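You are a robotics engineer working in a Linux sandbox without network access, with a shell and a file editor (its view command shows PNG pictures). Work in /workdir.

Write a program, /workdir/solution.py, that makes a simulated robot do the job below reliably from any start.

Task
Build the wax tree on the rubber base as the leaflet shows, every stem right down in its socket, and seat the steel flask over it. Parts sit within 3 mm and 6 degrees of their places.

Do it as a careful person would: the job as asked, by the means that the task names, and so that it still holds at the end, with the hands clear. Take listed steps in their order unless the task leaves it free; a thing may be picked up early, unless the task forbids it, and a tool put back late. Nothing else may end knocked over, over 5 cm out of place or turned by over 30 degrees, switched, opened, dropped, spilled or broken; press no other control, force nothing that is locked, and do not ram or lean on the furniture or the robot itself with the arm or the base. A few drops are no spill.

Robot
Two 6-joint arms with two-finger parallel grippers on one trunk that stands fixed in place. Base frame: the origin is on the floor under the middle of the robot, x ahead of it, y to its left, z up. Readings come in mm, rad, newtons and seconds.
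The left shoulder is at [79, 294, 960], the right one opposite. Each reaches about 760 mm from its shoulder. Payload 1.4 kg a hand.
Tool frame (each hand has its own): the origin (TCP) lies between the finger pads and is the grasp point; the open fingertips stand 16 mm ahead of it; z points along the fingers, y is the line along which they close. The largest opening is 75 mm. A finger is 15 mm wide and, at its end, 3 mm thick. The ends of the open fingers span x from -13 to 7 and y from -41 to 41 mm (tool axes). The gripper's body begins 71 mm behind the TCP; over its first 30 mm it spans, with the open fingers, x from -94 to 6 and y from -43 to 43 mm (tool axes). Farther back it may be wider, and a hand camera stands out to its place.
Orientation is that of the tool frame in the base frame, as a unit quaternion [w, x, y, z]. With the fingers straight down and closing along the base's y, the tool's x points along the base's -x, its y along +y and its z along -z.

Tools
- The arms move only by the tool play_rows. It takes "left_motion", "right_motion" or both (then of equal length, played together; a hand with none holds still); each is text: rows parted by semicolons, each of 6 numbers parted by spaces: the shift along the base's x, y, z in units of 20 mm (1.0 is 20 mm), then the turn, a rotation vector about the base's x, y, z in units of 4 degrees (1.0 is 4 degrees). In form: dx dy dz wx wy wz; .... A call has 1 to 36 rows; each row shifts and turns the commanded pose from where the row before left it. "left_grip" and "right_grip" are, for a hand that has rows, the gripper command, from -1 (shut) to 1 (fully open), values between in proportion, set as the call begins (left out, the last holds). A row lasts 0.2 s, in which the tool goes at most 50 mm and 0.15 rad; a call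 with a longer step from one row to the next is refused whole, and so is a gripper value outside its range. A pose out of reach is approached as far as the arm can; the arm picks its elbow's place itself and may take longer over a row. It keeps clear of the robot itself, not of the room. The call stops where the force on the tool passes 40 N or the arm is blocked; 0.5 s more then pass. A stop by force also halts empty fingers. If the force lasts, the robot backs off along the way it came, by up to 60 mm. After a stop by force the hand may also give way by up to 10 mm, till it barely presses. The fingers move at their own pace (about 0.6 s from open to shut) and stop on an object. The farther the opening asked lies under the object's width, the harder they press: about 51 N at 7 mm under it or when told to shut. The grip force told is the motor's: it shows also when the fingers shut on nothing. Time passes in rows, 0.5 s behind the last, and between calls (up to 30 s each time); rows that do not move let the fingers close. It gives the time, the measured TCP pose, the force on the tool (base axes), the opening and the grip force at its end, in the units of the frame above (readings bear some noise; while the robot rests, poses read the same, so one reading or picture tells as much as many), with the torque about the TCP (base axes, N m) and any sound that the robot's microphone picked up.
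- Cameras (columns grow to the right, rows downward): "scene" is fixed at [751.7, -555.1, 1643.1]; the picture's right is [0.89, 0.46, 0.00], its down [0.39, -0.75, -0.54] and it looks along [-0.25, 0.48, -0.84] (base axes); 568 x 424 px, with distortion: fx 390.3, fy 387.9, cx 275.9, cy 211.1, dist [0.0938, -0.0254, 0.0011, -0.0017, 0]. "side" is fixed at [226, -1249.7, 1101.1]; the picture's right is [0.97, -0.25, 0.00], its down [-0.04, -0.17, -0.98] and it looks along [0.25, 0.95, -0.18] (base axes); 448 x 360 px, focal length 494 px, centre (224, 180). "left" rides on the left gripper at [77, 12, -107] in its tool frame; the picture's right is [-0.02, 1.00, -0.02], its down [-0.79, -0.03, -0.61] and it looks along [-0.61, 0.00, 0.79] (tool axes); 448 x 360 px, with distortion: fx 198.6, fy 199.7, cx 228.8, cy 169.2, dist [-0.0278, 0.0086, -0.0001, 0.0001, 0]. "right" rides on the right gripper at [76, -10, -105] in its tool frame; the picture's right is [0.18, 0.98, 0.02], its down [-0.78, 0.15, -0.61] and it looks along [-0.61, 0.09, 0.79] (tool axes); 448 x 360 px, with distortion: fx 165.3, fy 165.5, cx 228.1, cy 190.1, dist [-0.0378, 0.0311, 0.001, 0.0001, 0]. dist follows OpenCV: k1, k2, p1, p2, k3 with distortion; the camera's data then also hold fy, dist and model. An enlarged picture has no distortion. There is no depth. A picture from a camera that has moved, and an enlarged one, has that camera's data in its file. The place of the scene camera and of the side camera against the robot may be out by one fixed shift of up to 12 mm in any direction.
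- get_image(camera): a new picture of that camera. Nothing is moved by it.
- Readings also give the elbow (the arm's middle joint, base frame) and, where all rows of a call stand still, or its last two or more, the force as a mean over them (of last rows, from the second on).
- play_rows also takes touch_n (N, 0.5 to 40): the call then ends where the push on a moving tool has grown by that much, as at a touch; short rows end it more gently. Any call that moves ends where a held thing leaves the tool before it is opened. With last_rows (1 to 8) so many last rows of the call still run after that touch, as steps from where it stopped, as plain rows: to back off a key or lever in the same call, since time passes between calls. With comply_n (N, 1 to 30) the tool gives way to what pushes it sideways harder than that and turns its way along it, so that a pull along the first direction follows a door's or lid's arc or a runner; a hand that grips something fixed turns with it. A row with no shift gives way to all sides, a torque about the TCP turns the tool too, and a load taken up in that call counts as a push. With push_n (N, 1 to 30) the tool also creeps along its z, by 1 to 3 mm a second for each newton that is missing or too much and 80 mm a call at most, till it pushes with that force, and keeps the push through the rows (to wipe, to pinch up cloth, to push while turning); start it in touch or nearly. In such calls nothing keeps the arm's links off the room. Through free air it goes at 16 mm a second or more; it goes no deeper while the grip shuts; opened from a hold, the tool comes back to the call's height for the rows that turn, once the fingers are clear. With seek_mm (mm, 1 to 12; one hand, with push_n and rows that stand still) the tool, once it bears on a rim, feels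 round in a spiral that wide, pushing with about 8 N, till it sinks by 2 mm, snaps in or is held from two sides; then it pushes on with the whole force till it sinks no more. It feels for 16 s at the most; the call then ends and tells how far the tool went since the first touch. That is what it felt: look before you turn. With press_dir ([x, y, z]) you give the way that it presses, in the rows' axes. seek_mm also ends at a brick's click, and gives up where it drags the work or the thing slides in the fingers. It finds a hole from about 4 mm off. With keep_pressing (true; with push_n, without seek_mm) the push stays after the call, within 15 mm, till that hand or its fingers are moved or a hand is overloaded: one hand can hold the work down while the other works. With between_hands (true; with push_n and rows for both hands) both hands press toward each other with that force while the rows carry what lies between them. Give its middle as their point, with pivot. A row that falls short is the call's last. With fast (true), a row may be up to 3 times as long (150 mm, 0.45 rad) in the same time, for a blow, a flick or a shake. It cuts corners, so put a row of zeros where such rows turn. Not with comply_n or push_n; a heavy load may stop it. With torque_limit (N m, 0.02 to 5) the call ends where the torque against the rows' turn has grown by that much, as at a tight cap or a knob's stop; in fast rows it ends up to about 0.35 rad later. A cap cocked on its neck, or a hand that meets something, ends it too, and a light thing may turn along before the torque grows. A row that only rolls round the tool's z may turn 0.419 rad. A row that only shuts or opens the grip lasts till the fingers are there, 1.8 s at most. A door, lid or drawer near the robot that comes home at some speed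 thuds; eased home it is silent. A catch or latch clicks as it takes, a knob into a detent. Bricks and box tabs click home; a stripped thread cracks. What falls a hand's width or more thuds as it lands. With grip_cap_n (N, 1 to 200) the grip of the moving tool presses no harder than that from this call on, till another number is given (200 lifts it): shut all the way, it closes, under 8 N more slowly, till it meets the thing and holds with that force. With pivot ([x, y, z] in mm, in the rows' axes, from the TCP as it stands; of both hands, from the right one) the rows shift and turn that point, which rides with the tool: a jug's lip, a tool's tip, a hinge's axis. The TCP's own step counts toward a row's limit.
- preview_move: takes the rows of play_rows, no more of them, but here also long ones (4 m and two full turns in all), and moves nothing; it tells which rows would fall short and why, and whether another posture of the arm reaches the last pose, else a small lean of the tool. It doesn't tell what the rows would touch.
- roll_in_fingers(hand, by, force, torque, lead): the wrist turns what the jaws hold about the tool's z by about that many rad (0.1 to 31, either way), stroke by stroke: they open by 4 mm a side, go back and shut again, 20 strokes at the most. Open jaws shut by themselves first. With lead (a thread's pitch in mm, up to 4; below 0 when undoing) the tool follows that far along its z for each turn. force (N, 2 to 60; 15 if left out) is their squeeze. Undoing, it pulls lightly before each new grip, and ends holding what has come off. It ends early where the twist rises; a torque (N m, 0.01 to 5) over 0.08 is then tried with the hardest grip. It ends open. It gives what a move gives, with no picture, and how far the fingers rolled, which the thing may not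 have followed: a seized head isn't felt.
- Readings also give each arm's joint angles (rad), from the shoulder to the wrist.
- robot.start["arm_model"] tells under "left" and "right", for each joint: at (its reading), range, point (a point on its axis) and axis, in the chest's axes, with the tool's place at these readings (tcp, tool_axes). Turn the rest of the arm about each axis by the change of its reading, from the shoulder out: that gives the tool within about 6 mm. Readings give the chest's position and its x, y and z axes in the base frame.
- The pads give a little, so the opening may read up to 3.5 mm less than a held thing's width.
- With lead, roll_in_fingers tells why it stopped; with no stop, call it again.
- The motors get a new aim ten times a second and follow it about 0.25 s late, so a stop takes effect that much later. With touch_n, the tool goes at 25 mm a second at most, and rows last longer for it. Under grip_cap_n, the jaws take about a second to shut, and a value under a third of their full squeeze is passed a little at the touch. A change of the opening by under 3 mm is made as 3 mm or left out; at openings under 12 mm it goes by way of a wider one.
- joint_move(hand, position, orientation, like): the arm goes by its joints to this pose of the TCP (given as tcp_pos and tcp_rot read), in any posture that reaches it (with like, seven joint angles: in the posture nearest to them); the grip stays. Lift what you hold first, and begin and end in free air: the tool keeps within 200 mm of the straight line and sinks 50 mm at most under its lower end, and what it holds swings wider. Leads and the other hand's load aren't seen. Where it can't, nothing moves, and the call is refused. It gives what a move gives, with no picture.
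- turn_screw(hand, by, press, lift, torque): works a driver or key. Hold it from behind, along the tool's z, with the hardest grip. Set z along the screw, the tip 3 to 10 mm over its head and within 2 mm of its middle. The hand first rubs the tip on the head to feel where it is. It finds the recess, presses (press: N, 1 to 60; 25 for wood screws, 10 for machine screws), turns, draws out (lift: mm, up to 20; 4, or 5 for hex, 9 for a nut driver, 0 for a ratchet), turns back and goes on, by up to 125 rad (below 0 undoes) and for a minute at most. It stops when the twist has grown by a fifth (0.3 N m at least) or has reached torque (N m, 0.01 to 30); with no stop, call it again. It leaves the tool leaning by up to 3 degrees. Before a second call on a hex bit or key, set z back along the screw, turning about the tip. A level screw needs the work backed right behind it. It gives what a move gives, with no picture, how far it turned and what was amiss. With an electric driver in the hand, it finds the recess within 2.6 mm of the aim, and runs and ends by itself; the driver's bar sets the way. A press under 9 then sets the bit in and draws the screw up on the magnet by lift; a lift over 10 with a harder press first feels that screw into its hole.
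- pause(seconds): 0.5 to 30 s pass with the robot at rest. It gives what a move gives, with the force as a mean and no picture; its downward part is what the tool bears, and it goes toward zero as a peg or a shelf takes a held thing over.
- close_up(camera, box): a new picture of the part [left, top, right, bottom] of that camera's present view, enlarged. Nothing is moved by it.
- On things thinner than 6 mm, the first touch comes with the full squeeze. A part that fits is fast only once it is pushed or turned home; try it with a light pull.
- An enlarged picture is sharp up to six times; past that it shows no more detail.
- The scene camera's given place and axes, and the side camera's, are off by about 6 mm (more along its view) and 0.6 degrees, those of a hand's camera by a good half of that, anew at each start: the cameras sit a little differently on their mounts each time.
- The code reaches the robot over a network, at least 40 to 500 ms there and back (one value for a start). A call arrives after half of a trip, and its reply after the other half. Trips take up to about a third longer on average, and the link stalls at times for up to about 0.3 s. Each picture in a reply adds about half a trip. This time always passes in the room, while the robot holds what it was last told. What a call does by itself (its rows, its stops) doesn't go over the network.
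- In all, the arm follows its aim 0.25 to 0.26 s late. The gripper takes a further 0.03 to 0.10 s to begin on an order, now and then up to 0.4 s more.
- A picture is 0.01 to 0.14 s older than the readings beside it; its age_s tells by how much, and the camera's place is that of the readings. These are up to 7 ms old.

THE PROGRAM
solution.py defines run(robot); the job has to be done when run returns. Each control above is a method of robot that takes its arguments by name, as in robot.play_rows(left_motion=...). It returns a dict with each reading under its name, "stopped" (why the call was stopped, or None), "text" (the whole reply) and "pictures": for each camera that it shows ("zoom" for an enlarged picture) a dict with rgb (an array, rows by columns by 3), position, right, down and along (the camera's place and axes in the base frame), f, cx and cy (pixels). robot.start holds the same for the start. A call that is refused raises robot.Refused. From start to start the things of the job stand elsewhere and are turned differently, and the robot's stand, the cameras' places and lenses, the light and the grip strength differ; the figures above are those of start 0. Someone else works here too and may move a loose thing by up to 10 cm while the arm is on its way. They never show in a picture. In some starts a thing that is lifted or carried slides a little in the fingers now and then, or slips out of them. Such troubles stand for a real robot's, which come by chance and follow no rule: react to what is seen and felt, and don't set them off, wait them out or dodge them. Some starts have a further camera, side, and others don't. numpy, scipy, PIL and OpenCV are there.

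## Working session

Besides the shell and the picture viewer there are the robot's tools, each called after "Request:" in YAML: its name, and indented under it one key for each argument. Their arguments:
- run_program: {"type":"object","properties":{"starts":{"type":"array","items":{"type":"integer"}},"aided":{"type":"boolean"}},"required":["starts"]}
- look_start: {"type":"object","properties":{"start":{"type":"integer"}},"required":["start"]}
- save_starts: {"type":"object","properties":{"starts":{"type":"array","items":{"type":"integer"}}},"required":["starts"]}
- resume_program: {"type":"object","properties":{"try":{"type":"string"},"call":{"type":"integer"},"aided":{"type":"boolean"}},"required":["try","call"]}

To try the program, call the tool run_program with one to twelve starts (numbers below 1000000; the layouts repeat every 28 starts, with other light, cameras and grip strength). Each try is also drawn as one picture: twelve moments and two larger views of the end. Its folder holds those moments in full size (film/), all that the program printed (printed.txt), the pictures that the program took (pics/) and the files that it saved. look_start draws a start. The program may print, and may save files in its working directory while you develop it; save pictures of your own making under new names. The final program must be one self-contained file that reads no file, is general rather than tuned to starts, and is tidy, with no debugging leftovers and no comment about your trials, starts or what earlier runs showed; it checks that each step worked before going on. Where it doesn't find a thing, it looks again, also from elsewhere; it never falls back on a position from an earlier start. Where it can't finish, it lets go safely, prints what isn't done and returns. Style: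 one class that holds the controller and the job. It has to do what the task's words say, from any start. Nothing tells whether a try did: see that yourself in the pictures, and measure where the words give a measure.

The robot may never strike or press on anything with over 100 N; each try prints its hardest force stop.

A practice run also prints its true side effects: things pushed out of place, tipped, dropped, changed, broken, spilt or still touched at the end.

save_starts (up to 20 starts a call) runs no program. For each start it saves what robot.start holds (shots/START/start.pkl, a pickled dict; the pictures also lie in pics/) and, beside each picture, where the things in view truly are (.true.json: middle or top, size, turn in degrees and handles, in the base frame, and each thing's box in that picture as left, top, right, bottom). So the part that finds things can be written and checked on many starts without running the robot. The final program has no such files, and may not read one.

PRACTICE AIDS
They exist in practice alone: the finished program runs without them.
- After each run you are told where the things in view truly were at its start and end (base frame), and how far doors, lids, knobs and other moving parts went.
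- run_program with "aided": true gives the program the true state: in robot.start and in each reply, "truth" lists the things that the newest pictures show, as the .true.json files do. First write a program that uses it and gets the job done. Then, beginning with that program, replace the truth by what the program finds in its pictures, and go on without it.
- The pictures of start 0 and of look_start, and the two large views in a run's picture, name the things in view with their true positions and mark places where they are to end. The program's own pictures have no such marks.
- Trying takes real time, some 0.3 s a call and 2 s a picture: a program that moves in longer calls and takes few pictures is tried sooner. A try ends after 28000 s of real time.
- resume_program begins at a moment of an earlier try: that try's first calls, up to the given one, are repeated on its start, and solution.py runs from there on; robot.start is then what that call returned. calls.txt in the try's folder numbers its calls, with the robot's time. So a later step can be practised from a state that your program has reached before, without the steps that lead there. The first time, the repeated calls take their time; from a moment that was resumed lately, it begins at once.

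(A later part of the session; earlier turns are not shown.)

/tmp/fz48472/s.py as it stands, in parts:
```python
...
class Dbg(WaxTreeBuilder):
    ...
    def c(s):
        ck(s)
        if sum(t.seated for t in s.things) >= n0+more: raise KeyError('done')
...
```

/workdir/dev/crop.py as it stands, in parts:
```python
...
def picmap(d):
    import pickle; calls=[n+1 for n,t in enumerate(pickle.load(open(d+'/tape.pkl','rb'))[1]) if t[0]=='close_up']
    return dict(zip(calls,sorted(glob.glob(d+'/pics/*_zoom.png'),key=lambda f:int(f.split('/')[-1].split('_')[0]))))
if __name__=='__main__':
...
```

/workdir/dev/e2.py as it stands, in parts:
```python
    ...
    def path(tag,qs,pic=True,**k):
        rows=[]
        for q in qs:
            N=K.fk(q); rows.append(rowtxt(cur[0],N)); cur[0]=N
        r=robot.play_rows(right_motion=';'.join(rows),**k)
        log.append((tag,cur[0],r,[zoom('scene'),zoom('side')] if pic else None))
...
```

Request:
run_program:
  starts: [153,154,155,156,157,158,159,160,161,162]

```text
start 153: the program ran to its end; ended at 1801 s after 998 calls; force stops 0; side effects: none; picture: runs/071_start153/film.png
truly, at the start (base frame, mm): rubber sprue base middle [335.0, -91.0, 754.0], turned -17.0 degrees; square wax sprue middle [504.0, -250.0, 812.0], turned 169.0 degrees; wax sprue hub middle [319.0, -245.0, 760.0], turned -127.0 degrees; signet ring pattern middle [324.0, 232.0, 747.0], turned -134.0 degrees; signet ring pattern middle [337.0, 38.0, 747.0], turned -139.0 degrees; signet ring pattern middle [492.0, -97.0, 747.0], turned -31.0 degrees; signet ring pattern middle [329.0, 105.0, 747.0], turned -48.0 degrees; wax sprue hub middle [476.0, -176.0, 760.0], turned 88.0 degrees; wide band pattern middle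 [542.0, 92.0, 768.0], turned 59.0 degrees; wide band pattern middle [485.0, 131.0, 768.0], turned 176.0 degrees; wide band pattern middle [490.0, 87.0, 768.0], turned -87.0 degrees; wide band pattern middle [546.0, 49.0, 768.0], turned 140.0 degrees; wax sprue hub middle [243.0, -239.0, 760.0], turned -107.0 degrees; solitaire pattern middle [495.0, 43.0, 769.0], turned 145.0 degrees; solitaire pattern middle [537.0, 136.0, 769.0], turned 16.0 degrees; solitaire pattern middle [481.0, 174.0, 769.0], turned 135.0 degrees
truly, at the end (base frame, mm): rubber sprue base middle [326.0, -59.0, 754.0], turned -44.0 degrees; square wax sprue middle [326.0, -59.0, 810.0], turned -134.0 degrees; wax sprue hub middle [326.0, -59.0, 816.0], turned -134.0 degrees; signet ring pattern middle [310.0, -76.0, 787.0], turned 46.0 degrees; signet ring pattern middle [342.0, -43.0, 787.0], turned 46.0 degrees; signet ring pattern middle [342.0, -75.0, 787.0], turned -44.0 degrees; signet ring pattern middle [310.0, -43.0, 787.0], turned 136.0 degrees; wax sprue hub middle [326.0, -59.0, 782.0], turned 136.0 degrees; wide band pattern middle [311.0, -75.0, 820.0], turned -134.0 degrees; wide band pattern middle [342.0, -74.0, 820.0], turned 136.0 degrees; wide band pattern middle [310.0, -44.0, 820.0], turned -44.0 degrees; wide band pattern middle [341.0, -44.0, 820.0], turned 46.0 degrees; wax sprue hub middle [326.0, -59.0, 850.0], turned -44.0 degrees; solitaire pattern middle [342.0, -75.0, 854.0], turned 136.0 degrees; solitaire pattern middle [310.0, -75.0, 854.0], turned -134.0 degrees; solitaire pattern middle [310.0, -43.0, 854.0], turned 136.0 degrees
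The tree is built and the flask is seated.

start 154: the program ran to its end; ended at 2183 s after 1240 calls; force stops 0; side effects: none; picture: runs/071_start154/film.png
truly, at the start (base frame, mm): rubber sprue base middle [418.0, 10.0, 746.0], turned -54.0 degrees; square wax sprue middle [561.0, -162.0, 803.0], turned 125.0 degrees; wax sprue hub middle [261.0, -162.0, 752.0], turned -144.0 degrees; signet ring pattern middle [259.0, 140.0, 738.0], turned 47.0 degrees; signet ring pattern middle [584.0, 129.0, 738.0], turned 165.0 degrees; signet ring pattern middle [255.0, 71.0, 738.0], turned 24.0 degrees; signet ring pattern middle [564.0, 345.0, 738.0], turned 70.0 degrees; wax sprue hub middle [507.0, -110.0, 752.0], turned 178.0 degrees; wide band pattern middle [502.0, 252.0, 760.0], turned -84.0 degrees; wide band pattern middle [503.0, 208.0, 760.0], turned 168.0 degrees; wide band pattern middle [503.0, 164.0, 760.0], turned -157.0 degrees; wide band pattern middle [451.0, 163.0, 760.0], turned -31.0 degrees; wax sprue hub middle [437.0, -154.0, 752.0], turned -101.0 degrees; solitaire pattern middle [501.0, 296.0, 760.0], turned 36.0 degrees; solitaire pattern middle [449.0, 295.0, 760.0], turned 76.0 degrees; solitaire pattern middle [450.0, 251.0, 760.0], turned -70.0 degrees
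truly, at the end (base frame, mm): rubber sprue base middle [358.0, -23.0, 746.0], turned -45.0 degrees; square wax sprue middle [358.0, -23.0, 801.0], turned -45.0 degrees; wax sprue hub middle [358.0, -23.0, 842.0], turned 45.0 degrees; signet ring pattern middle [374.0, -7.0, 779.0], turned -135.0 degrees; signet ring pattern middle [374.0, -39.0, 779.0], turned 135.0 degrees; signet ring pattern middle [342.0, -39.0, 779.0], turned 45.0 degrees; signet ring pattern middle [341.0, -7.0, 779.0], turned 135.0 degrees; wax sprue hub middle [357.0, -23.0, 808.0], turned -136.0 degrees; wide band pattern middle [373.0, -8.0, 812.0], turned 42.0 degrees; wide band pattern middle [342.0, -38.0, 811.0], turned 44.0 degrees; wide band pattern middle [373.0, -38.0, 811.0], turned 134.0 degrees; wide band pattern middle [342.0, -7.0, 811.0], turned -46.0 degrees; wax sprue hub middle [358.0, -23.0, 774.0], turned -135.0 degrees; solitaire pattern middle [342.0, -39.0, 846.0], turned -135.0 degrees; solitaire pattern middle [373.0, -38.0, 846.0], turned -45.0 degrees; solitaire pattern middle [342.0, -7.0, 846.0], turned -45.0 degrees
The tree is built and the flask is seated.

start 155: the program ran to its end; ended at 2198 s after 1356 calls; force stops 0; side effects: none; picture: runs/071_start155/film.png
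truly, at the start (base frame, mm): rubber sprue base middle [465.0, -195.0, 743.0], turned -107.0 degrees; square wax sprue middle [323.0, -315.0, 800.0], turned -75.0 degrees; wax sprue hub middle [197.0, -91.0, 749.0], turned -18.0 degrees; signet ring pattern middle [193.0, -3.0, 735.0], turned 153.0 degrees; signet ring pattern middle [356.0, -129.0, 735.0], turned 95.0 degrees; signet ring pattern middle [529.0, 164.0, 735.0], turned 172.0 degrees; signet ring pattern middle [287.0, 106.0, 735.0], turned 161.0 degrees; wax sprue hub middle [283.0, -146.0, 749.0], turned -49.0 degrees; wide band pattern middle [429.0, 134.0, 756.0], turned -6.0 degrees; wide band pattern middle [461.0, -4.0, 756.0], turned -127.0 degrees; wide band pattern middle [474.0, 83.0, 756.0], turned 130.0 degrees; wide band pattern middle [410.0, 4.0, 756.0], turned 62.0 degrees; wax sprue hub middle [400.0, -305.0, 749.0], turned -48.0 degrees; solitaire pattern middle [480.0, 127.0, 757.0], turned -168.0 degrees; solitaire pattern middle [416.0, 47.0, 757.0], turned -15.0 degrees; solitaire pattern middle [467.0, 40.0, 757.0], turned 97.0 degrees
truly, at the end (base frame, mm): rubber sprue base middle [360.0, -210.0, 743.0], turned -36.0 degrees; square wax sprue middle [360.0, -209.0, 798.0], turned -126.0 degrees; wax sprue hub middle [361.0, -209.0, 838.0], turned 144.0 degrees; signet ring pattern middle [374.0, -191.0, 775.0], turned -126.0 degrees; signet ring pattern middle [342.0, -196.0, 775.0], turned 144.0 degrees; signet ring pattern middle [347.0, -228.0, 775.0], turned 54.0 degrees; signet ring pattern middle [379.0, -223.0, 775.0], turned -36.0 degrees; wax sprue hub middle [361.0, -209.0, 771.0], turned 54.0 degrees; wide band pattern middle [373.0, -192.0, 808.0],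 turned 54.0 degrees; wide band pattern middle [378.0, -222.0, 808.0], turned 144.0 degrees; wide band pattern middle [343.0, -197.0, 808.0], turned 144.0 degrees; wide band pattern middle [348.0, -227.0, 808.0], turned 54.0 degrees; wax sprue hub middle [361.0, -209.0, 805.0], turned -126.0 degrees; solitaire pattern middle [342.0, -197.0, 843.0], turned 144.0 degrees; solitaire pattern middle [348.0, -227.0, 843.0], turned 54.0 degrees; solitaire pattern middle [374.0, -191.0, 843.0], turned 54.0 degrees
The tree is built and the flask is seated.

start 156: the program ran to its end; ended at 1876 s after 1061 calls; force stops 0; side effects: none; picture: runs/071_start156/film.png
truly, at the start (base frame, mm): rubber sprue base middle [471.0, 42.0, 745.0], turned 23.0 degrees; square wax sprue middle [570.0, -167.0, 802.0], turned 103.0 degrees; wax sprue hub middle [554.0, -69.0, 751.0], turned -113.0 degrees; signet ring pattern middle [664.0, 279.0, 738.0], turned -61.0 degrees; signet ring pattern middle [418.0, 377.0, 738.0], turned 91.0 degrees; signet ring pattern middle [355.0, 271.0, 738.0], turned -42.0 degrees; signet ring pattern middle [381.0, 169.0, 738.0], turned -75.0 degrees; wax sprue hub middle [312.0, 59.0, 751.0], turned 99.0 degrees; wide band pattern middle [593.0, 262.0, 759.0], turned -81.0 degrees; wide band pattern middle [528.0, 241.0, 759.0], turned -165.0 degrees; wide band pattern middle [543.0, 140.0, 759.0], turned -98.0 degrees; wide band pattern middle [560.0, 181.0, 759.0], turned -55.0 degrees; wax sprue hub middle [466.0, -133.0, 751.0], turned 107.0 degrees; solitaire pattern middle [495.0, 159.0, 759.0], turned -137.0 degrees; solitaire pattern middle [512.0, 200.0, 759.0], turned -175.0 degrees; solitaire pattern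 middle [545.0, 282.0, 759.0], turned -38.0 degrees
truly, at the end (base frame, mm): rubber sprue base middle [380.0, -8.0, 745.0], turned 45.0 degrees; square wax sprue middle [380.0, -8.0, 800.0], turned 135.0 degrees; wax sprue hub middle [380.0, -8.0, 807.0], turned -135.0 degrees; signet ring pattern middle [397.0, 8.0, 778.0], turned -135.0 degrees; signet ring pattern middle [364.0, -24.0, 778.0], turned 45.0 degrees; signet ring pattern middle [396.0, -24.0, 778.0], turned -45.0 degrees; signet ring pattern middle [365.0, 9.0, 778.0], turned 135.0 degrees; wax sprue hub middle [380.0, -8.0, 841.0], turned 44.0 degrees; wide band pattern middle [365.0, 8.0, 811.0], turned 135.0 degrees; wide band pattern middle [365.0, -23.0, 811.0], turned 45.0 degrees; wide band pattern middle [396.0, 7.0, 811.0], turned 45.0 degrees; wide band pattern middle [396.0, -23.0, 811.0], turned -45.0 degrees; wax sprue hub middle [380.0, -8.0, 773.0], turned 135.0 degrees; solitaire pattern middle [365.0, 8.0, 845.0], turned 134.0 degrees; solitaire pattern middle [396.0, 8.0, 845.0], turned -136.0 degrees; solitaire pattern middle [396.0, -24.0, 845.0], turned -46.0 degrees
The tree is built and the flask is seated.

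start 157: the program ran to its end; ended at 5169 s after 4700 calls; force stops 1, the hardest at 758 N; side effects: tree crown0 on the floor; picture: runs/071_start157/film.png
truly, at the start (base frame, mm): rubber sprue base middle [544.0, -108.0, 752.0], turned -101.0 degrees; square wax sprue middle [477.0, -247.0, 810.0], turned 146.0 degrees; wax sprue hub middle [460.0, -376.0, 758.0], turned 57.0 degrees; signet ring pattern middle [615.0, 78.0, 745.0], turned 62.0 degrees; signet ring pattern middle [443.0, -113.0, 745.0], turned 22.0 degrees; signet ring pattern middle [672.0, 255.0, 745.0], turned 139.0 degrees; signet ring pattern middle [547.0, -3.0, 745.0], turned -70.0 degrees; wax sprue hub middle [376.0, -210.0, 758.0], turned 114.0 degrees; wide band pattern middle [470.0, 160.0, 766.0], turned -31.0 degrees; wide band pattern middle [522.0, 204.0, 766.0], turned -71.0 degrees; wide band pattern middle [470.0, 116.0, 766.0], turned 121.0 degrees; wide band pattern middle [522.0, 160.0, 766.0], turned -1.0 degrees; wax sprue hub middle [371.0, -81.0, 758.0], turned 139.0 degrees; solitaire pattern middle [470.0, 204.0, 767.0], turned 96.0 degrees; solitaire pattern middle [470.0, 72.0, 767.0], turned 106.0 degrees; solitaire pattern middle [522.0, 116.0, 767.0], turned 16.0 degrees
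truly, at the end (base frame, mm): rubber sprue base middle [351.0, 0.0, 752.0], turned -136.0 degrees; square wax sprue middle [351.0, 0.0, 808.0], turned 134.0 degrees; wax sprue hub middle [351.0, 0.0, 814.0], turned 44.0 degrees; signet ring pattern middle [367.0, -16.0, 785.0], turned -46.0 degrees; signet ring pattern middle [335.0, -16.0, 785.0], turned 44.0 degrees; signet ring pattern middle [335.0, 16.0, 785.0], turned 134.0 degrees; signet ring pattern middle [367.0, 16.0, 785.0], turned 44.0 degrees; wax sprue hub middle [351.0, 0.0, 780.0], turned 134.0 degrees; wide band pattern middle [367.0, 15.0, 818.0], turned 44.0 degrees; wide band pattern middle [366.0, -16.0, 818.0], turned -46.0 degrees; wide band pattern middle [335.0, -15.0, 818.0], turned 44.0 degrees; wide band pattern middle [335.0, 15.0, 818.0], turned -46.0 degrees; wax sprue hub middle [351.0, 0.0, 848.0], turned 134.0 degrees; solitaire pattern middle [335.0, -16.0, 852.0], turned 44.0 degrees; solitaire pattern middle [335.0, 15.0, 852.0], turned -46.0 degrees; solitaire pattern middle [367.0, 15.0, 852.0], turned 44.0 degrees
Not done (no hand could take the solitaire). Not in place: flask, solitaire.

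start 158: the program ran to its end; ended at 2232 s after 1244 calls; force stops 0; side effects: none; picture: runs/071_start158/film.png
truly, at the start (base frame, mm): rubber sprue base middle [499.0, -88.0, 741.0], turned 155.0 degrees; square wax sprue middle [614.0, -119.0, 799.0], turned 118.0 degrees; wax sprue hub middle [390.0, -207.0, 747.0], turned 123.0 degrees; signet ring pattern middle [564.0, 246.0, 734.0], turned 151.0 degrees; signet ring pattern middle [690.0, 43.0, 734.0], turned 145.0 degrees; signet ring pattern middle [514.0, -186.0, 734.0], turned -24.0 degrees; signet ring pattern middle [633.0, -18.0, 734.0], turned 139.0 degrees; wax sprue hub middle [644.0, -222.0, 747.0], turned -16.0 degrees; wide band pattern middle [541.0, 161.0, 755.0], turned -99.0 degrees; wide band pattern middle [522.0, 121.0, 755.0], turned -81.0 degrees; wide band pattern middle [504.0, 81.0, 755.0], turned -18.0 degrees; wide band pattern middle [457.0, 103.0, 755.0], turned 161.0 degrees; wax sprue hub middle [508.0, -282.0, 747.0], turned 167.0 degrees; solitaire pattern middle [559.0, 201.0, 756.0], turned 50.0 degrees; solitaire pattern middle [511.0, 223.0, 756.0], turned 177.0 degrees; solitaire pattern middle [493.0, 183.0, 756.0], turned -99.0 degrees
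truly, at the end (base frame, mm): rubber sprue base middle [404.0, 7.0, 741.0], turned 144.0 degrees; square wax sprue middle [404.0, 7.0, 797.0], turned 144.0 degrees; wax sprue hub middle [404.0, 7.0, 769.0], turned 144.0 degrees; signet ring pattern middle [418.0, 25.0, 774.0], turned 54.0 degrees; signet ring pattern middle [422.0, -7.0, 774.0], turned 144.0 degrees; signet ring pattern middle [391.0, -12.0, 774.0], turned -126.0 degrees; signet ring pattern middle [386.0, 20.0, 774.0], turned 144.0 degrees; wax sprue hub middle [404.0, 7.0, 837.0], turned 54.0 degrees; wide band pattern middle [387.0, 20.0, 807.0], turned 144.0 degrees; wide band pattern middle [391.0, -11.0, 807.0], turned -126.0 degrees; wide band pattern middle [417.0, 24.0, 807.0], turned 54.0 degrees; wide band pattern middle [422.0, -6.0, 807.0], turned 144.0 degrees; wax sprue hub middle [404.0, 7.0, 803.0], turned 144.0 degrees; solitaire pattern middle [422.0, -6.0, 841.0], turned -36.0 degrees; solitaire pattern middle [391.0, -11.0, 841.0], turned 54.0 degrees; solitaire pattern middle [386.0, 20.0, 841.0], turned -36.0 degrees
The tree is built and the flask is seated.

start 159: the program ran to its end; ended at 1689 s after 1055 calls; force stops 0; side effects: none; picture: runs/071_start159/film.png
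truly, at the start (base frame, mm): rubber sprue base middle [416.0, 64.0, 754.0], turned 19.0 degrees; square wax sprue middle [615.0, -126.0, 812.0], turned -158.0 degrees; wax sprue hub middle [382.0, -66.0, 760.0], turned -7.0 degrees; signet ring pattern middle [654.0, 126.0, 747.0], turned 58.0 degrees; signet ring pattern middle [573.0, 134.0, 747.0], turned 146.0 degrees; signet ring pattern middle [599.0, 289.0, 747.0], turned 125.0 degrees; signet ring pattern middle [269.0, -75.0, 747.0], turned -100.0 degrees; wax sprue hub middle [371.0, -267.0, 760.0], turned 57.0 degrees; wide band pattern middle [454.0, 319.0, 768.0], turned -67.0 degrees; wide band pattern middle [473.0, 219.0, 768.0], turned 69.0 degrees; wide band pattern middle [424.0, 237.0, 768.0], turned 34.0 degrees; wide band pattern middle [487.0, 260.0, 768.0], turned -157.0 degrees; wax sprue hub middle [534.0, -177.0, 760.0], turned 92.0 degrees; solitaire pattern middle [503.0, 302.0, 769.0], turned 25.0 degrees; solitaire pattern middle [458.0, 178.0, 769.0], turned 142.0 degrees; solitaire pattern middle [409.0, 195.0, 769.0], turned 18.0 degrees
truly, at the end (base frame, mm): rubber sprue base middle [371.0, 52.0, 754.0], turned 44.0 degrees; square wax sprue middle [371.0, 52.0, 810.0], turned -136.0 degrees; wax sprue hub middle [371.0, 52.0, 816.0], turned -46.0 degrees; signet ring pattern middle [355.0, 69.0, 787.0], turned 134.0 degrees; signet ring pattern middle [387.0, 36.0, 787.0], turned -46.0 degrees; signet ring pattern middle [355.0, 37.0, 787.0], turned 44.0 degrees; signet ring pattern middle [388.0, 68.0, 787.0], turned -136.0 degrees; wax sprue hub middle [371.0, 52.0, 850.0], turned 44.0 degrees; wide band pattern middle [355.0, 37.0, 820.0], turned -136.0 degrees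; wide band pattern middle [356.0, 68.0, 820.0], turned -46.0 degrees; wide band pattern middle [387.0, 67.0, 820.0], turned 44.0 degrees; wide band pattern middle [386.0, 37.0, 820.0], turned 134.0 degrees; wax sprue hub middle [371.0, 52.0, 782.0], turned 134.0 degrees; solitaire pattern middle [355.0, 37.0, 854.0], turned -136.0 degrees; solitaire pattern middle [387.0, 67.0, 854.0], turned -136.0 degrees; solitaire pattern middle [356.0, 68.0, 854.0], turned -46.0 degrees
The tree is built and the flask is seated.

start 160: the program ran to its end; ended at 1613 s after 1017 calls; force stops 0; side effects: none; picture: runs/071_start160/film.png
truly, at the start (base frame, mm): rubber sprue base middle [406.0, 52.0, 750.0], turned 137.0 degrees; square wax sprue middle [597.0, -95.0, 808.0], turned -81.0 degrees; wax sprue hub middle [441.0, -133.0, 756.0], turned -78.0 degrees; signet ring pattern middle [248.0, 332.0, 743.0], turned -115.0 degrees; signet ring pattern middle [314.0, -67.0, 743.0], turned 92.0 degrees; signet ring pattern middle [586.0, 186.0, 743.0], turned -49.0 degrees; signet ring pattern middle [519.0, -123.0, 743.0], turned 104.0 degrees; wax sprue hub middle [461.0, -51.0, 756.0], turned -49.0 degrees; wide band pattern middle [380.0, 276.0, 764.0], turned -1.0 degrees; wide band pattern middle [431.0, 284.0, 764.0], turned 145.0 degrees; wide band pattern middle [425.0, 327.0, 764.0], turned 16.0 degrees; wide band pattern middle [393.0, 189.0, 764.0], turned 164.0 degrees; wax sprue hub middle [370.0, -170.0, 756.0], turned -174.0 degrees; solitaire pattern middle [386.0, 233.0, 765.0], turned 79.0 degrees; solitaire pattern middle [374.0, 320.0, 765.0], turned -92.0 degrees; solitaire pattern middle [438.0, 240.0, 765.0], turned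 -1.0 degrees
truly, at the end (base frame, mm): rubber sprue base middle [404.0, 50.0, 750.0], turned 135.0 degrees; square wax sprue middle [404.0, 50.0, 806.0], turned -45.0 degrees; wax sprue hub middle [404.0, 50.0, 846.0], turned -45.0 degrees; signet ring pattern middle [388.0, 34.0, 783.0], turned 45.0 degrees; signet ring pattern middle [388.0, 66.0, 783.0], turned -45.0 degrees; signet ring pattern middle [420.0, 34.0, 783.0], turned 135.0 degrees; signet ring pattern middle [420.0, 66.0, 783.0], turned -135.0 degrees; wax sprue hub middle [404.0, 50.0, 812.0], turned -45.0 degrees; wide band pattern middle [389.0, 66.0, 816.0], turned -45.0 degrees; wide band pattern middle [419.0, 35.0, 816.0], turned 135.0 degrees; wide band pattern middle [419.0, 66.0, 816.0], turned 45.0 degrees; wide band pattern middle [389.0, 35.0, 816.0], turned 45.0 degrees; wax sprue hub middle [404.0, 50.0, 778.0], turned -135.0 degrees; solitaire pattern middle [388.0, 66.0, 850.0], turned -45.0 degrees; solitaire pattern middle [420.0, 66.0, 850.0], turned -135.0 degrees; solitaire pattern middle [389.0, 34.0, 850.0], turned -135.0 degrees
The tree is built and the flask is seated.

start 161: the program ran to its end; ended at 1917 s after 1017 calls; force stops 0; side effects: none; picture: runs/071_start161/film.png
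truly, at the start (base frame, mm): rubber sprue base middle [473.0, 59.0, 750.0], turned -34.0 degrees; square wax sprue middle [476.0, -87.0, 807.0], turned -115.0 degrees; wax sprue hub middle [478.0, 256.0, 756.0], turned 155.0 degrees; signet ring pattern middle [425.0, 201.0, 742.0], turned -84.0 degrees; signet ring pattern middle [515.0, 478.0, 742.0], turned 11.0 degrees; signet ring pattern middle [269.0, 104.0, 742.0], turned 148.0 degrees; signet ring pattern middle [479.0, 307.0, 742.0], turned 100.0 degrees; wax sprue hub middle [302.0, -194.0, 756.0], turned 109.0 degrees; wide band pattern middle [308.0, 361.0, 764.0], turned -177.0 degrees; wide band pattern middle [372.0, 337.0, 764.0], turned 104.0 degrees; wide band pattern middle [357.0, 379.0, 764.0], turned -85.0 degrees; wide band pattern middle [338.0, 278.0, 764.0], turned 155.0 degrees; wax sprue hub middle [351.0, -116.0, 756.0], turned -131.0 degrees; solitaire pattern middle [354.0, 237.0, 764.0], turned -9.0 degrees; solitaire pattern middle [323.0, 319.0, 764.0], turned -126.0 degrees; solitaire pattern middle [387.0, 296.0, 764.0], turned 6.0 degrees
truly, at the end (base frame, mm): rubber sprue base middle [356.0, 40.0, 750.0], turned -47.0 degrees; square wax sprue middle [356.0, 40.0, 805.0], turned -137.0 degrees; wax sprue hub middle [356.0, 40.0, 846.0], turned 133.0 degrees; signet ring pattern middle [371.0, 23.0, 783.0], turned -48.0 degrees; signet ring pattern middle [373.0, 55.0, 783.0], turned -138.0 degrees; signet ring pattern middle [340.0, 24.0, 783.0], turned 42.0 degrees; signet ring pattern middle [341.0, 56.0, 783.0], turned 132.0 degrees; wax sprue hub middle [356.0, 40.0, 812.0], turned 132.0 degrees; wide band pattern middle [342.0, 56.0, 815.0], turned 132.0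 degrees; wide band pattern middle [340.0, 25.0, 816.0], turned 42.0 degrees; wide band pattern middle [371.0, 23.0, 815.0], turned 132.0 degrees; wide band pattern middle [372.0, 54.0, 816.0], turned -138.0 degrees; wax sprue hub middle [356.0, 40.0, 778.0], turned -48.0 degrees; solitaire pattern middle [340.0, 25.0, 850.0], turned -137.0 degrees; solitaire pattern middle [341.0, 56.0, 850.0], turned 133.0 degrees; solitaire pattern middle [372.0, 55.0, 850.0], turned 43.0 degrees
The tree is built and the flask is seated.

start 162: the program ran to its end; ended at 1873 s after 1126 calls; force stops 0; side effects: none; picture: runs/071_start162/film.png
truly, at the start (base frame, mm): rubber sprue base middle [537.0, 75.0, 758.0], turned -84.0 degrees; square wax sprue middle [596.0, -150.0, 816.0], turned 101.0 degrees; wax sprue hub middle [456.0, -279.0, 764.0], turned -75.0 degrees; signet ring pattern middle [397.0, -81.0, 751.0], turned 43.0 degrees; signet ring pattern middle [442.0, 28.0, 751.0], turned -52.0 degrees; signet ring pattern middle [358.0, 368.0, 751.0], turned -27.0 degrees; signet ring pattern middle [377.0, 81.0, 751.0], turned 10.0 degrees; wax sprue hub middle [489.0, -126.0, 764.0], turned 82.0 degrees; wide band pattern middle [499.0, 313.0, 772.0], turned 128.0 degrees; wide band pattern middle [506.0, 270.0, 772.0], turned 14.0 degrees; wide band pattern middle [573.0, 192.0, 772.0], turned -129.0 degrees; wide band pattern middle [522.0, 183.0, 772.0], turned 91.0 degrees; wax sprue hub middle [430.0, -164.0, 764.0], turned -41.0 degrees; solitaire pattern middle [550.0, 322.0, 773.0], turned 114.0 degrees; solitaire pattern middle [557.0, 279.0, 773.0], turned -44.0 degrees; solitaire pattern middle [565.0, 235.0, 773.0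], turned -108.0 degrees
truly, at the end (base frame, mm): rubber sprue base middle [350.0, 185.0, 758.0], turned 34.0 degrees; square wax sprue middle [350.0, 185.0, 814.0], turned 124.0 degrees; wax sprue hub middle [351.0, 185.0, 854.0], turned 35.0 degrees; signet ring pattern middle [369.0, 198.0, 791.0], turned -146.0 degrees; signet ring pattern middle [331.0, 173.0, 791.0], turned 34.0 degrees; signet ring pattern middle [363.0, 166.0, 791.0], turned -56.0 degrees; signet ring pattern middle [338.0, 204.0, 791.0], turned -56.0 degrees; wax sprue hub middle [350.0, 185.0, 786.0], turned 124.0 degrees; wide band pattern middle [338.0, 203.0, 824.0], turned 124.0 degrees; wide band pattern middle [332.0, 173.0, 824.0], turned -146.0 degrees; wide band pattern middle [362.0, 167.0, 824.0], turned 124.0 degrees; wide band pattern middle [368.0, 197.0, 824.0], turned -146.0 degrees; wax sprue hub middle [350.0, 185.0, 820.0], turned 34.0 degrees; solitaire pattern middle [338.0, 203.0, 858.0], turned -55.0 degrees; solitaire pattern middle [369.0, 198.0, 858.0], turned 35.0 degrees; solitaire pattern middle [363.0, 168.0, 858.0], turned 125.0 degrees
The tree is built and the flask is seated.
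```

```bash
cd /workdir; ls runs/071_start157 runs/071_start157/film; head -3 runs/071_start157/calls.txt | cut -c1-300; grep -n -i "stop\|force\|block\|thud" runs/071_start157/calls.txt | cut -c1-260 | head -20; ls runs/071_start157/pics | wc -l; cat dev/film.py; cat dev/tape.py; cat rs.sh; cat mk.sh
```

```text
runs/071_start157:
calls.txt
film
film.png
pics
printed.txt
solution.py

runs/071_start157/film:
00_0s.png
01_67s.png
02_212s.png
03_546s.png
04_929s.png
05_1270s.png
06_1743s.png
07_2384s.png
08_3085s.png
09_3800s.png
10_4442s.png
11_5169s.png
1 0.5 s close_up
2 1.6 s close_up
3 3.0 s close_up
7644
import sys,pickle,cv2,numpy as np,glob
sys.path.insert(0,'/workdir/dev')
# film.py RUN cols scale a-b c d-e
d=sorted(glob.glob(f'/workdir/runs/*{sys.argv[1]}'))[-1]; F=pickle.load(open(d+'/film.pkl','rb')); cols=int(sys.argv[2]); k=float(sys.argv[3]); sel=[]
for a in sys.argv[4:]:
    r=[int(x) for x in a.split('-')]; sel+=[n for n in sorted(F) if r[0]<=n<=r[-1]]
W,H=int(448*k),int(360*k); out=np.zeros((H*((len(sel)+cols-1)//cols),W*cols,3),np.uint8)
for i,n in enumerate(sel):
    im=cv2.imdecode(np.frombuffer(F[n][1],np.uint8),1); s=min(W/im.shape[1],H/im.shape[0]); im=cv2.resize(im,None,fx=s,fy=s,interpolation=cv2.INTER_AREA if s<1 else cv2.INTER_CUBIC)[:H,:W].copy()
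    t=f'{n} {F[n][0]}'; m=int(W/7)
    for j in range(0,len(t),m):
        for c,w in(((0,0,0),2),((255,255,255),1)): cv2.putText(im,t[j:j+m],(2,11+12*(j//m)),0,.38,c,w,cv2.LINE_AA)
    out[i//cols*H:i//cols*H+im.shape[0],i%cols*W:i%cols*W+im.shape[1]]=im
cv2.imwrite('/workdir/v/a.png',out); print(d,len(sel))
import sys,pickle,glob,numpy as np
d=sorted(glob.glob(f'/workdir/runs/*{sys.argv[1]}'))[-1]; st,T=pickle.load(open(d+'/tape.pkl','rb')); off=int(sys.argv[4]) if len(sys.argv)>4 else 0
for n in range(int(sys.argv[2]),int(sys.argv[3])+1):
    name,k,r=T[n-1-off]
    if name=='close_up': continue
    a='left' if 'left_motion' in k or k.get('hand')=='left' else 'right'
    print(n,name,a,{x:(y.count(';')+1 if 'motion' in x else y) for x,y in k.items() if x not in('position','orientation','like')},r if isinstance(r,str) else [r['clock']]+[r[a+'_'+x] for x in('tcp_pos','ft_force','gripper_width','gripper_force')])
#!/bin/sh
# rs.sh RUN CALL [python statements] : solution.py that resumes from a checkpoint
d=$(ls -d runs/*$1 | tail -1)
python3 - "$d" "$2" "${3:-b.build()}" > dev/xr.py <<'PY'
import sys,base64
print(f"def main(b):\n    load_state(b,base64.b64decode(STATE)); b.robot.n={sys.argv[2]}\n    {sys.argv[3]}")
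print('STATE=',base64.b64encode(open(f'{sys.argv[1]}/ck/{sys.argv[2]}.pkl','rb').read()))
import pickle,zlib,numpy as np
st=pickle.load(open(sys.argv[1]+'/tape.pkl','rb'))[0]
for p in st['pictures'].values(): p['rgb']=np.zeros_like(p['rgb'])
print('START=pickle.loads(zlib.decompress(base64.b64decode(',base64.b64encode(zlib.compress(pickle.dumps(st))),')))')
PY
./mk.sh xr
#!/bin/sh
cat src/[a-y]_*.py dev/debug.py dev/$1.py > solution.py && python3 -m py_compile solution.py
```

View /workdir/runs/071_start157/film.png

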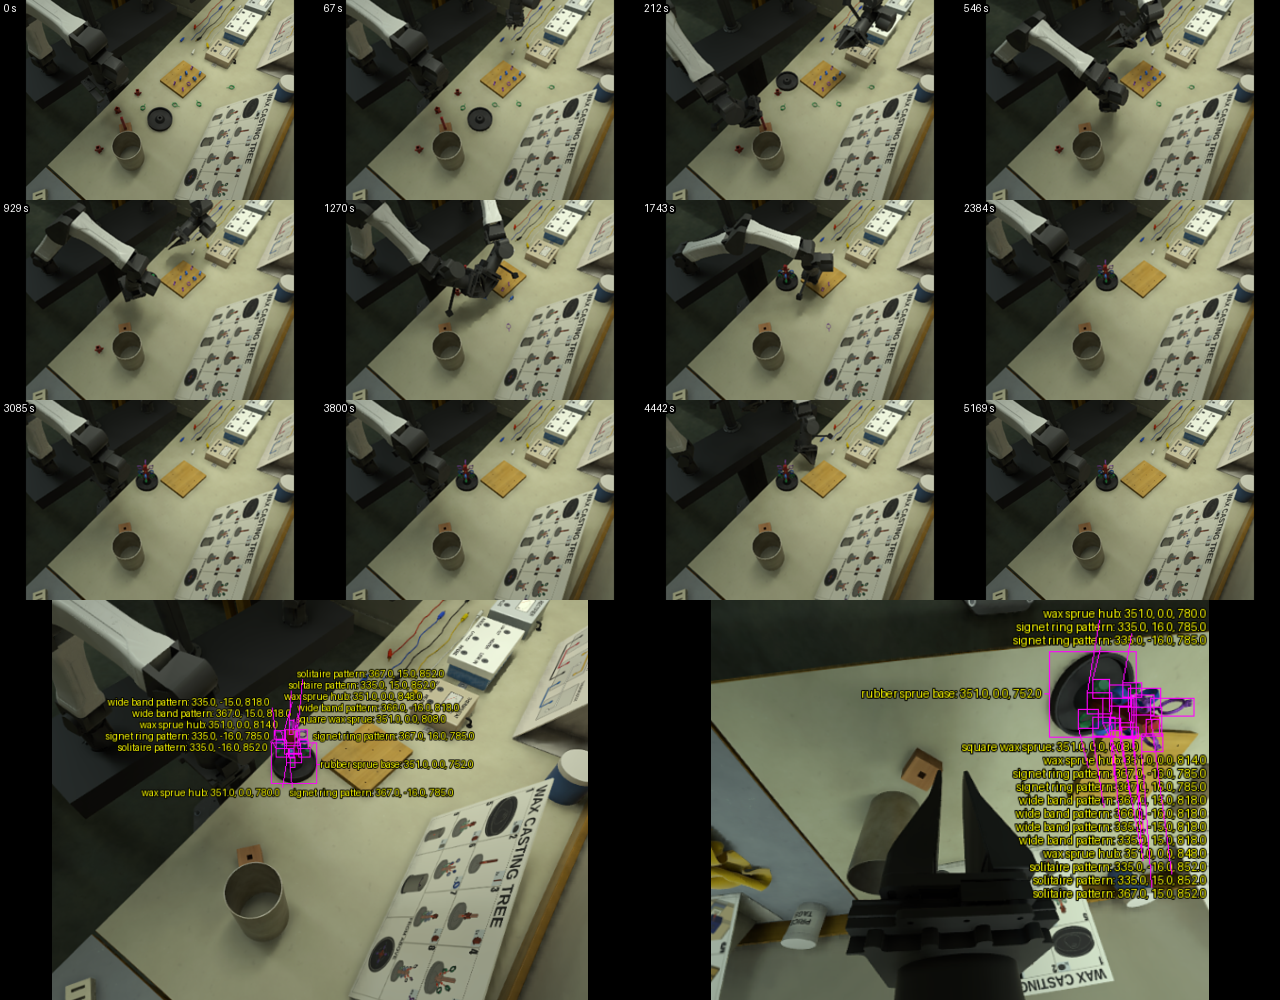

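```bash
cd /workdir && d=runs/071_start157; ls $d/pics | sed -n '1,12p'; ls $d/pics | sed 's/^[0-9]*_//' | sort | uniq -c; cat $d/pics/$(ls $d/pics | grep json | sed -n 500p) | head -c 700; echo; awk '$2>1690 && $2<2420{printf "%s:%s%s ", $1, ($1%10==0? int($2)"s":""), substr($4,1,1)}' $d/calls.txt | head -c 5000; sed -n '1200,1203p' $d/calls.txt
```

```text
000_left.json
000_left.png
000_right.json
000_right.png
000_scene.json
000_scene.png
000_side.json
000_side.png
001_zoom.json
001_zoom.png
002_zoom.json
002_zoom.png
      1 left.json
      1 left.png
      1 right.json
      1 right.png
      1 scene.json
      1 scene.png
      1 side.json
      1 side.png
   3818 zoom.json
   3818 zoom.png
{"position": [194.6, 450.0, 1071.9], "right": [0.0128, 0.998, 0.0616], "down": [0.7544, -0.05, 0.6544], "along": [0.6563, 0.0381, -0.7536], "f": 465.8, "cx": 542.7, "cy": 451.4, "age_s": 0.023}
949:p 950:1690sc 951:c 952:p 953:p 954:p 955:c 956:c 957:c 958:c 959:p 960:1716sp 961:p 962:c 963:c 964:c 965:c 966:c 967:c 968:c 969:c 970:1725sc 971:c 972:c 973:c 974:c 975:c 976:c 977:c 978:c 979:c 980:1730sc 981:c 982:c 983:c 984:c 985:c 986:c 987:c 988:c 989:c 990:1734sc 991:p 992:p 993:p 994:p 995:c 996:c 997:c 998:c 999:c 1000:1756sc 1001:c 1002:c 1003:p 1004:p 1005:p 1006:p 1007:p 1008:c 1009:c 1010:1780sc 1011:c 1012:p 1013:p 1014:p 1015:p 1016:p 1017:p 1018:p 1019:p 1020:1821sp 1021:c 1022:c 1023:c 1024:c 1025:p 1026:c 1027:c 1028:p 1029:c 1030:1831sc 1031:p 1032:p 1033:p 1034:c 1035:c 1036:p 1037:p 1038:c 1039:c 1040:1854sp 1041:c 1042:c 1043:p 1044:c 1045:c 1046:p 1047:c 1048:c 1049:p 1050:1865sc 1051:c 1052:p 1053:c 1054:c 1055:p 1056:p 1057:p 1058:c 1059:c 1060:1877sp 1061:p 1062:p 1063:p 1064:c 1065:c 1066:c 1067:c 1068:c 1069:c 1070:1894sc 1071:c 1072:c 1073:c 1074:c 1075:c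 1076:c 1077:c 1078:c 1079:c 1080:1897sc 1081:c 1082:c 1083:c 1084:c 1085:c 1086:c 1087:c 1088:c 1089:c 1090:1909sp 1091:p 1092:p 1093:p 1094:c 1095:c 1096:c 1097:c 1098:c 1099:c 1100:1920sc 1101:c 1102:c 1103:c 1104:c 1105:c 1106:c 1107:c 1108:c 1109:c 1110:1923sc 1111:c 1112:c 1113:c 1114:c 1115:c 1116:c 1117:c 1118:c 1119:c 1120:1929sc 1121:c 1122:c 1123:c 1124:c 1125:c 1126:c 1127:c 1128:c 1129:c 1130:1933sc 1131:c 1132:c 1133:c 1134:c 1135:c 1136:c 1137:c 1138:c 1139:c 1140:1936sc 1141:c 1142:c 1143:c 1144:c 1145:c 1146:c 1147:c 1148:p 1149:p 1150:1949sc 1151:c 1152:c 1153:c 1154:c 1155:c 1156:c 1157:c 1158:c 1159:c 1160:1953sc 1161:c 1162:c 1163:p 1164:c 1165:c 1166:c 1167:c 1168:c 1169:c 1170:1963sc 1171:c 1172:c 1173:c 1174:c 1175:c 1176:p 1177:p 1178:c 1179:c 1180:1975sc 1181:c 1182:c 1183:c 1184:c 1185:c 1186:c 1187:c 1188:c 1189:p 1190:1987sc 1191:c 1192:c 1193:c 1194:c 1195:c 1196:c 1197:c 1198:c 1199:c 1200:1991sc 1201:c 1202:p 1203:p 1204:p 1205:p 1206:p 1207:c 1208:c 1209:c 1210:2014sc 1211:p 1212:c 1213:c 1214:p 1215:c 1216:c 1217:p 1218:p 1219:p 1220:2031sp 1221:c 1222:c 1223:c 1224:p 1225:p 1226:p 1227:c 1228:c 1229:p 1230:2051sc 1231:c 1232:p 1233:c 1234:c 1235:p 1236:c 1237:c 1238:p 1239:c 1240:2061sc 1241:p 1242:p 1243:p 1244:c 1245:c 1246:p 1247:p 1248:p 1249:c 1250:2082sc 1251:c 1252:c 1253:p 1254:c 1255:c 1256:p 1257:c 1258:c 1259:p 1260:2095sc 1261:c 1262:p 1263:p 1264:c 1265:c 1266:p 1267:p 1268:p 1269:p 1270:2119sc 1271:c 1272:p 1273:c 1274:c 1275:p 1276:c 1277:c 1278:p 1279:c 1280:2133sc 1281:p 1282:p 1283:p 1284:p 1285:c 1286:c 1287:p 1288:p 1289:p 1290:2151sc 1291:c 1292:p 1293:c 1294:c 1295:p 1296:c 1297:c 1298:p 1299:c 1300:2165sc 1301:p 1302:p 1303:p 1304:p 1305:c 1306:c 1307:p 1308:p 1309:c 1310:2187sc 1311:p 1312:c 1313:c 1314:p 1315:c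 1316:c 1317:p 1318:c 1319:c 1320:2204sp 1321:c 1322:c 1323:p 1324:c 1325:c 1326:p 1327:c 1328:c 1329:p 1330:2215sc 1331:c 1332:p 1333:p 1334:c 1335:c 1336:p 1337:c 1338:c 1339:p 1340:2231sc 1341:c 1342:p 1343:c 1344:c 1345:p 1346:c 1347:c 1348:p 1349:c 1350:2241sc 1351:p 1352:p 1353:p 1354:c 1355:c 1356:c 1357:c 1358:c 1359:c 1360:2250sc 1361:c 1362:c 1363:c 1364:c 1365:c 1366:c 1367:c 1368:c 1369:c 1370:2253sc 1371:c 1372:c 1373:c 1374:c 1375:p 1376:p 1377:p 1378:c 1379:c 1380:2270sc 1381:c 1382:c 1383:c 1384:c 1385:c 1386:c 1387:c 1388:c 1389:c 1390:2276sc 1391:c 1392:c 1393:c 1394:c 1395:c 1396:c 1397:c 1398:c 1399:c 1400:2281sc 1401:c 1402:c 1403:c 1404:c 1405:c 1406:c 1407:c 1408:c 1409:c 1410:2286sc 1411:c 1412:c 1413:c 1414:c 1415:c 1416:c 1417:c 1418:c 1419:c 1420:2290sc 1421:p 1422:p 1423:p 1424:c 1425:c 1426:c 1427:c 1428:c 1429:c 1430:2310sc 1431:c 1432:c 1433:c 1434:c 1435:c 1436:c 1437:c 1438:c 1439:c 1440:2314sc 1441:c 1442:c 1443:c 1444:c 1445:c 1446:p 1447:p 1448:p 1449:c 1450:2335sc 1451:c 1452:c 1453:c 1454:c 1455:c 1456:c 1457:c 1458:p 1459:c 1460:2349sc 1461:c 1462:c 1463:c 1464:c 1465:c 1466:p 1467:c 1468:c 1469:c 1470:2361sc 1471:c 1472:c 1473:c 1474:c 1475:c 1476:c 1477:c 1478:c 1479:c 1480:2364sc 1481:c 1482:c 1483:c 1484:c 1485:c 1486:c 1487:c 1488:c 1489:c 1490:2376sc 1491:c 1492:c 1493:c 1494:c 1495:c 1496:c 1497:c 1498:c 1499:c 1500:2383sc 1501:c 1502:c 1503:c 1504:c 1505:c 1506:c 1507:c 1508:c 1509:c 1510:2388sc 1511:c 1512:c 1513:c 1514:c 1515:c 1516:c 1517:c 1518:c 1519:c 1520:2393sc 1521:c 1522:c 1523:c 1524:c 1525:c 1526:c 1527:c 1528:c 1529:c 1530:2396sc 1531:c 1532:c 1533:c 1534:c 1535:c 1536:c 1537:c 1538:c 1539:c 1540:2408sc 1541:c 1542:c 1543:c 1544:c 1545:c 1546:c 1547:c 1548:c 1549:c 1550:2414sp 1551:c 1552:c 1553:c 1554:c 1555:c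 1556:c 1557:c 1558:c 1200 1991.4 s close_up
1201 1991.7 s close_up
1202 1993.1 s play_rows
1203 1994.5 s play_rows
```

```bash
cd /workdir && d=runs/071_start157; ls $d/pics | sed 's/_.*//' | sort -n | tail -1; cat > dev/pics.py <<'EOF'
import sys,cv2,numpy as np,glob,json,os
# pics.py RUN cols scale nfirst a-b ...: the first n pictures after each move
d=sorted(glob.glob(f'/workdir/runs/*{sys.argv[1]}'))[-1]; cols=int(sys.argv[2]); k=float(sys.argv[3]); nf=int(sys.argv[4])
calls=[l.split() for l in open(d+'/calls.txt')]; files=sorted(glob.glob(d+'/pics/*_zoom.png'),key=lambda f:int(os.path.basename(f).split('_')[0]))
cu=[c for c in calls if c[3]=='close_up']; F={int(c[0]):(f,c[1]) for c,f in zip(cu,files)}
sel=[]
for a in sys.argv[5:]:
    r=[int(x) for x in a.split('-')]; sel+=[n for n in sorted(F) if r[0]<=n<=r[-1] and (len(r)==1 or any(n-j not in F for j in range(1,nf+1)))]
W,H=int(448*k),int(360*k); out=np.zeros((H*((len(sel)+cols-1)//cols),W*cols,3),np.uint8)
for i,n in enumerate(sel):
    im=cv2.imread(F[n][0]); s=min(W/im.shape[1],H/im.shape[0]); im=cv2.resize(im,None,fx=s,fy=s,interpolation=cv2.INTER_AREA)[:H,:W].copy()
    p=json.load(open(F[n][0][:-3]+'json'))['position']; t=f'{n} {F[n][1].split(".")[0]}s '+','.join(str(int(x)) for x in p)
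    for c,w in(((0,0,0),2),((255,255,255),1)): cv2.putText(im,t,(2,11),0,.36,c,w,cv2.LINE_AA)
    out[i//cols*H:i//cols*H+im.shape[0],i%cols*W:i%cols*W+im.shape[1]]=im
cv2.imwrite('/workdir/v/a.png',out); print(d,len(sel),len(cu),len(files))
EOF
python3 dev/pics.py 157 8 0.4 1 1200-1380
```

```text
4776
/workdir/runs/071_start157 41 3818 3818
```

View /workdir/v/a.png

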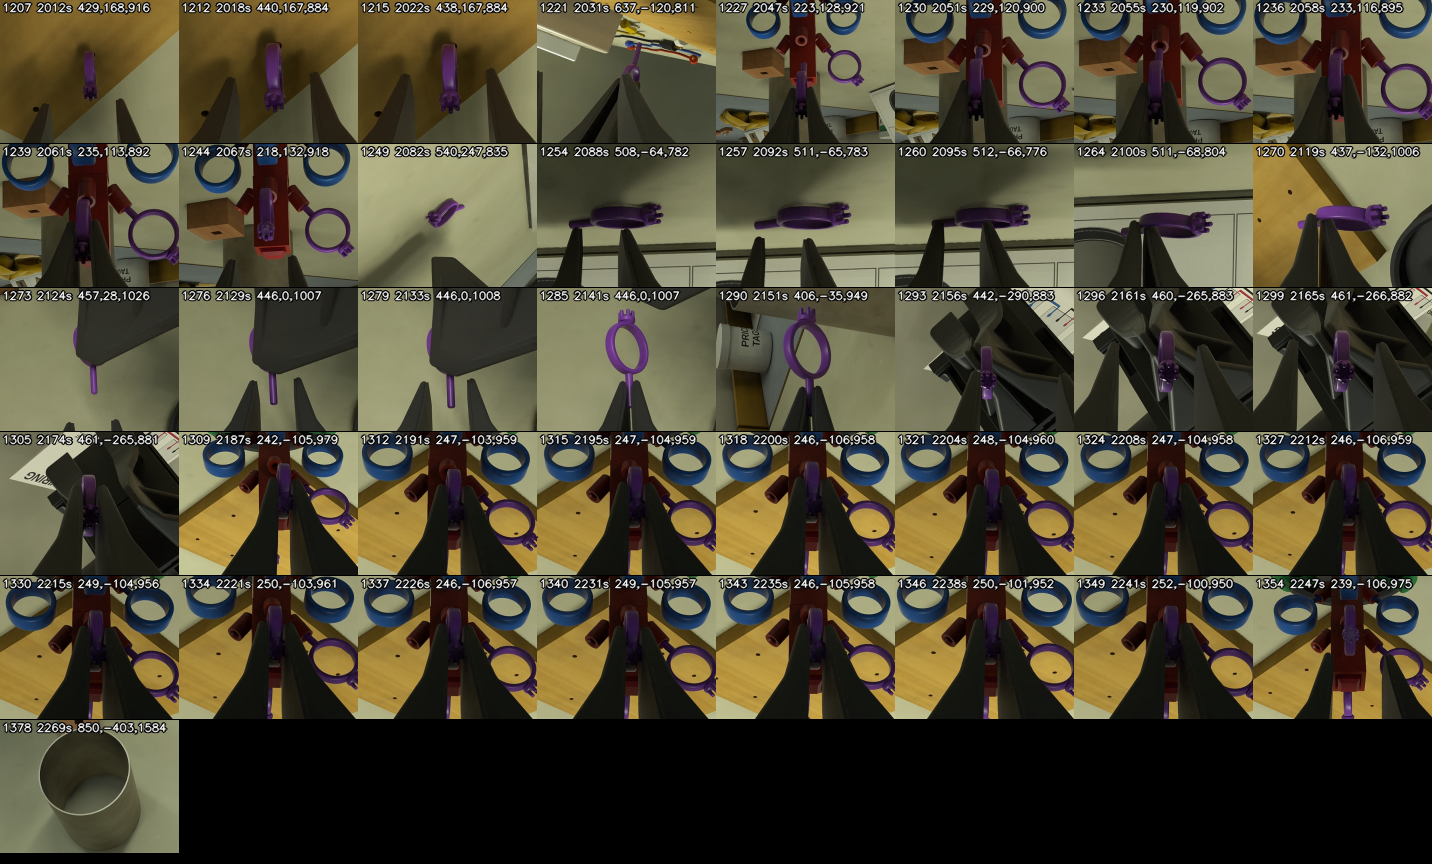

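```bash
cd /workdir && python3 dev/pics.py 157 8 0.4 2 990-1100
```

```text
/workdir/runs/071_start157 30 3818 3818
```

View /workdir/v/a.png

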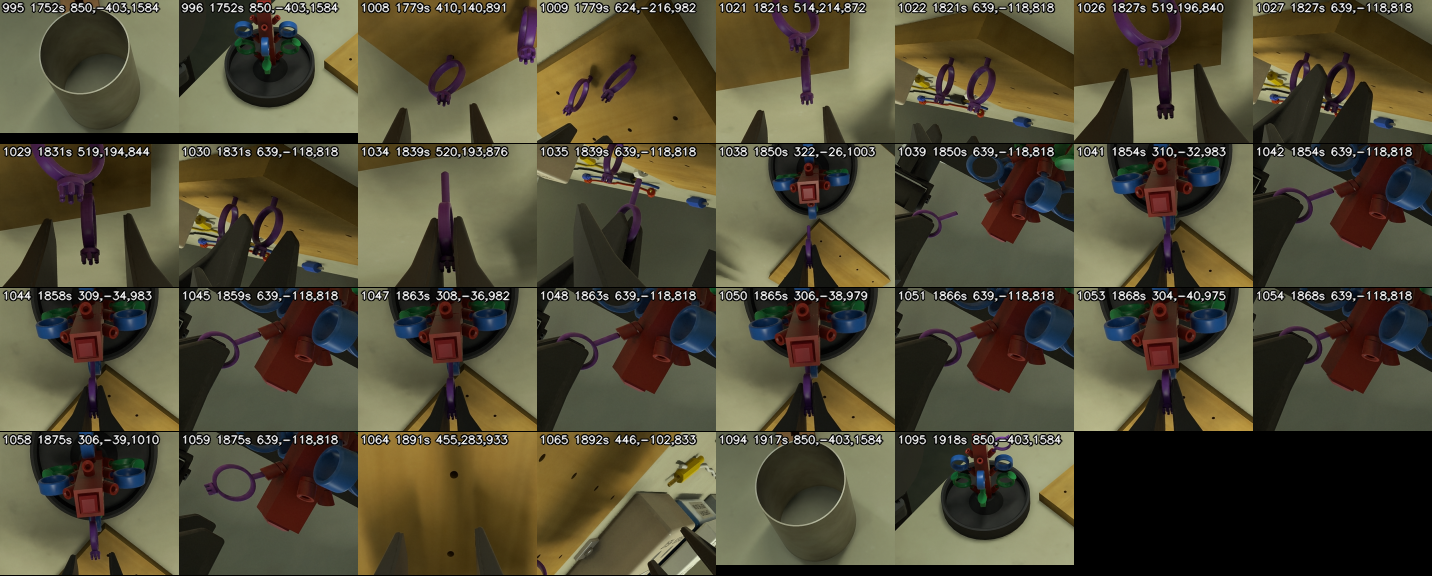

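```bash
cd /workdir && python3 dev/pics.py 157 9 0.36 2 870-990; awk '$1>=900 && $1<=965{printf "%s:%ss%s ", $1, $2, substr($4,1,1)}' runs/071_start157/calls.txt
```

```text
/workdir/runs/071_start157 48 3818 3818
900:1593.6sc 901:1599.6sc 902:1609.4sp 903:1611.2sp 904:1611.4sc 905:1616.4sp 906:1616.6sc 907:1621.2sp 908:1621.4sc 909:1625.5sp 910:1625.7sc 911:1627.8sp 912:1632.2sp 913:1635.6sp 914:1635.8sc 915:1636.1sc 916:1637.0sc 917:1637.3sc 918:1641.3sp 919:1641.5sc 920:1641.9sc 921:1645.6sp 922:1645.8sc 923:1646.2sc 924:1649.8sp 925:1650.1sc 926:1650.5sc 927:1654.0sp 928:1656.7sp 929:1656.9sc 930:1657.3sc 931:1664.8sp 932:1669.5sp 933:1669.8sc 934:1670.6sc 935:1673.8sp 936:1674.1sc 937:1674.7sc 938:1676.8sp 939:1677.0sc 940:1677.5sc 941:1680.4sp 942:1680.7sc 943:1681.3sc 944:1683.6sp 945:1683.9sc 946:1684.8sc 947:1686.4sp 948:1687.8sp 949:1690.7sp 950:1690.9sc 951:1691.8sc 952:1695.1sp 953:1702.1sp 954:1707.5sp 955:1707.7sc 956:1708.0sc 957:1709.0sc 958:1709.4sc 959:1711.0sp 960:1716.5sp 961:1720.5sp 962:1720.7sc 963:1721.0sc 964:1721.5sc 965:1721.8sc 
```

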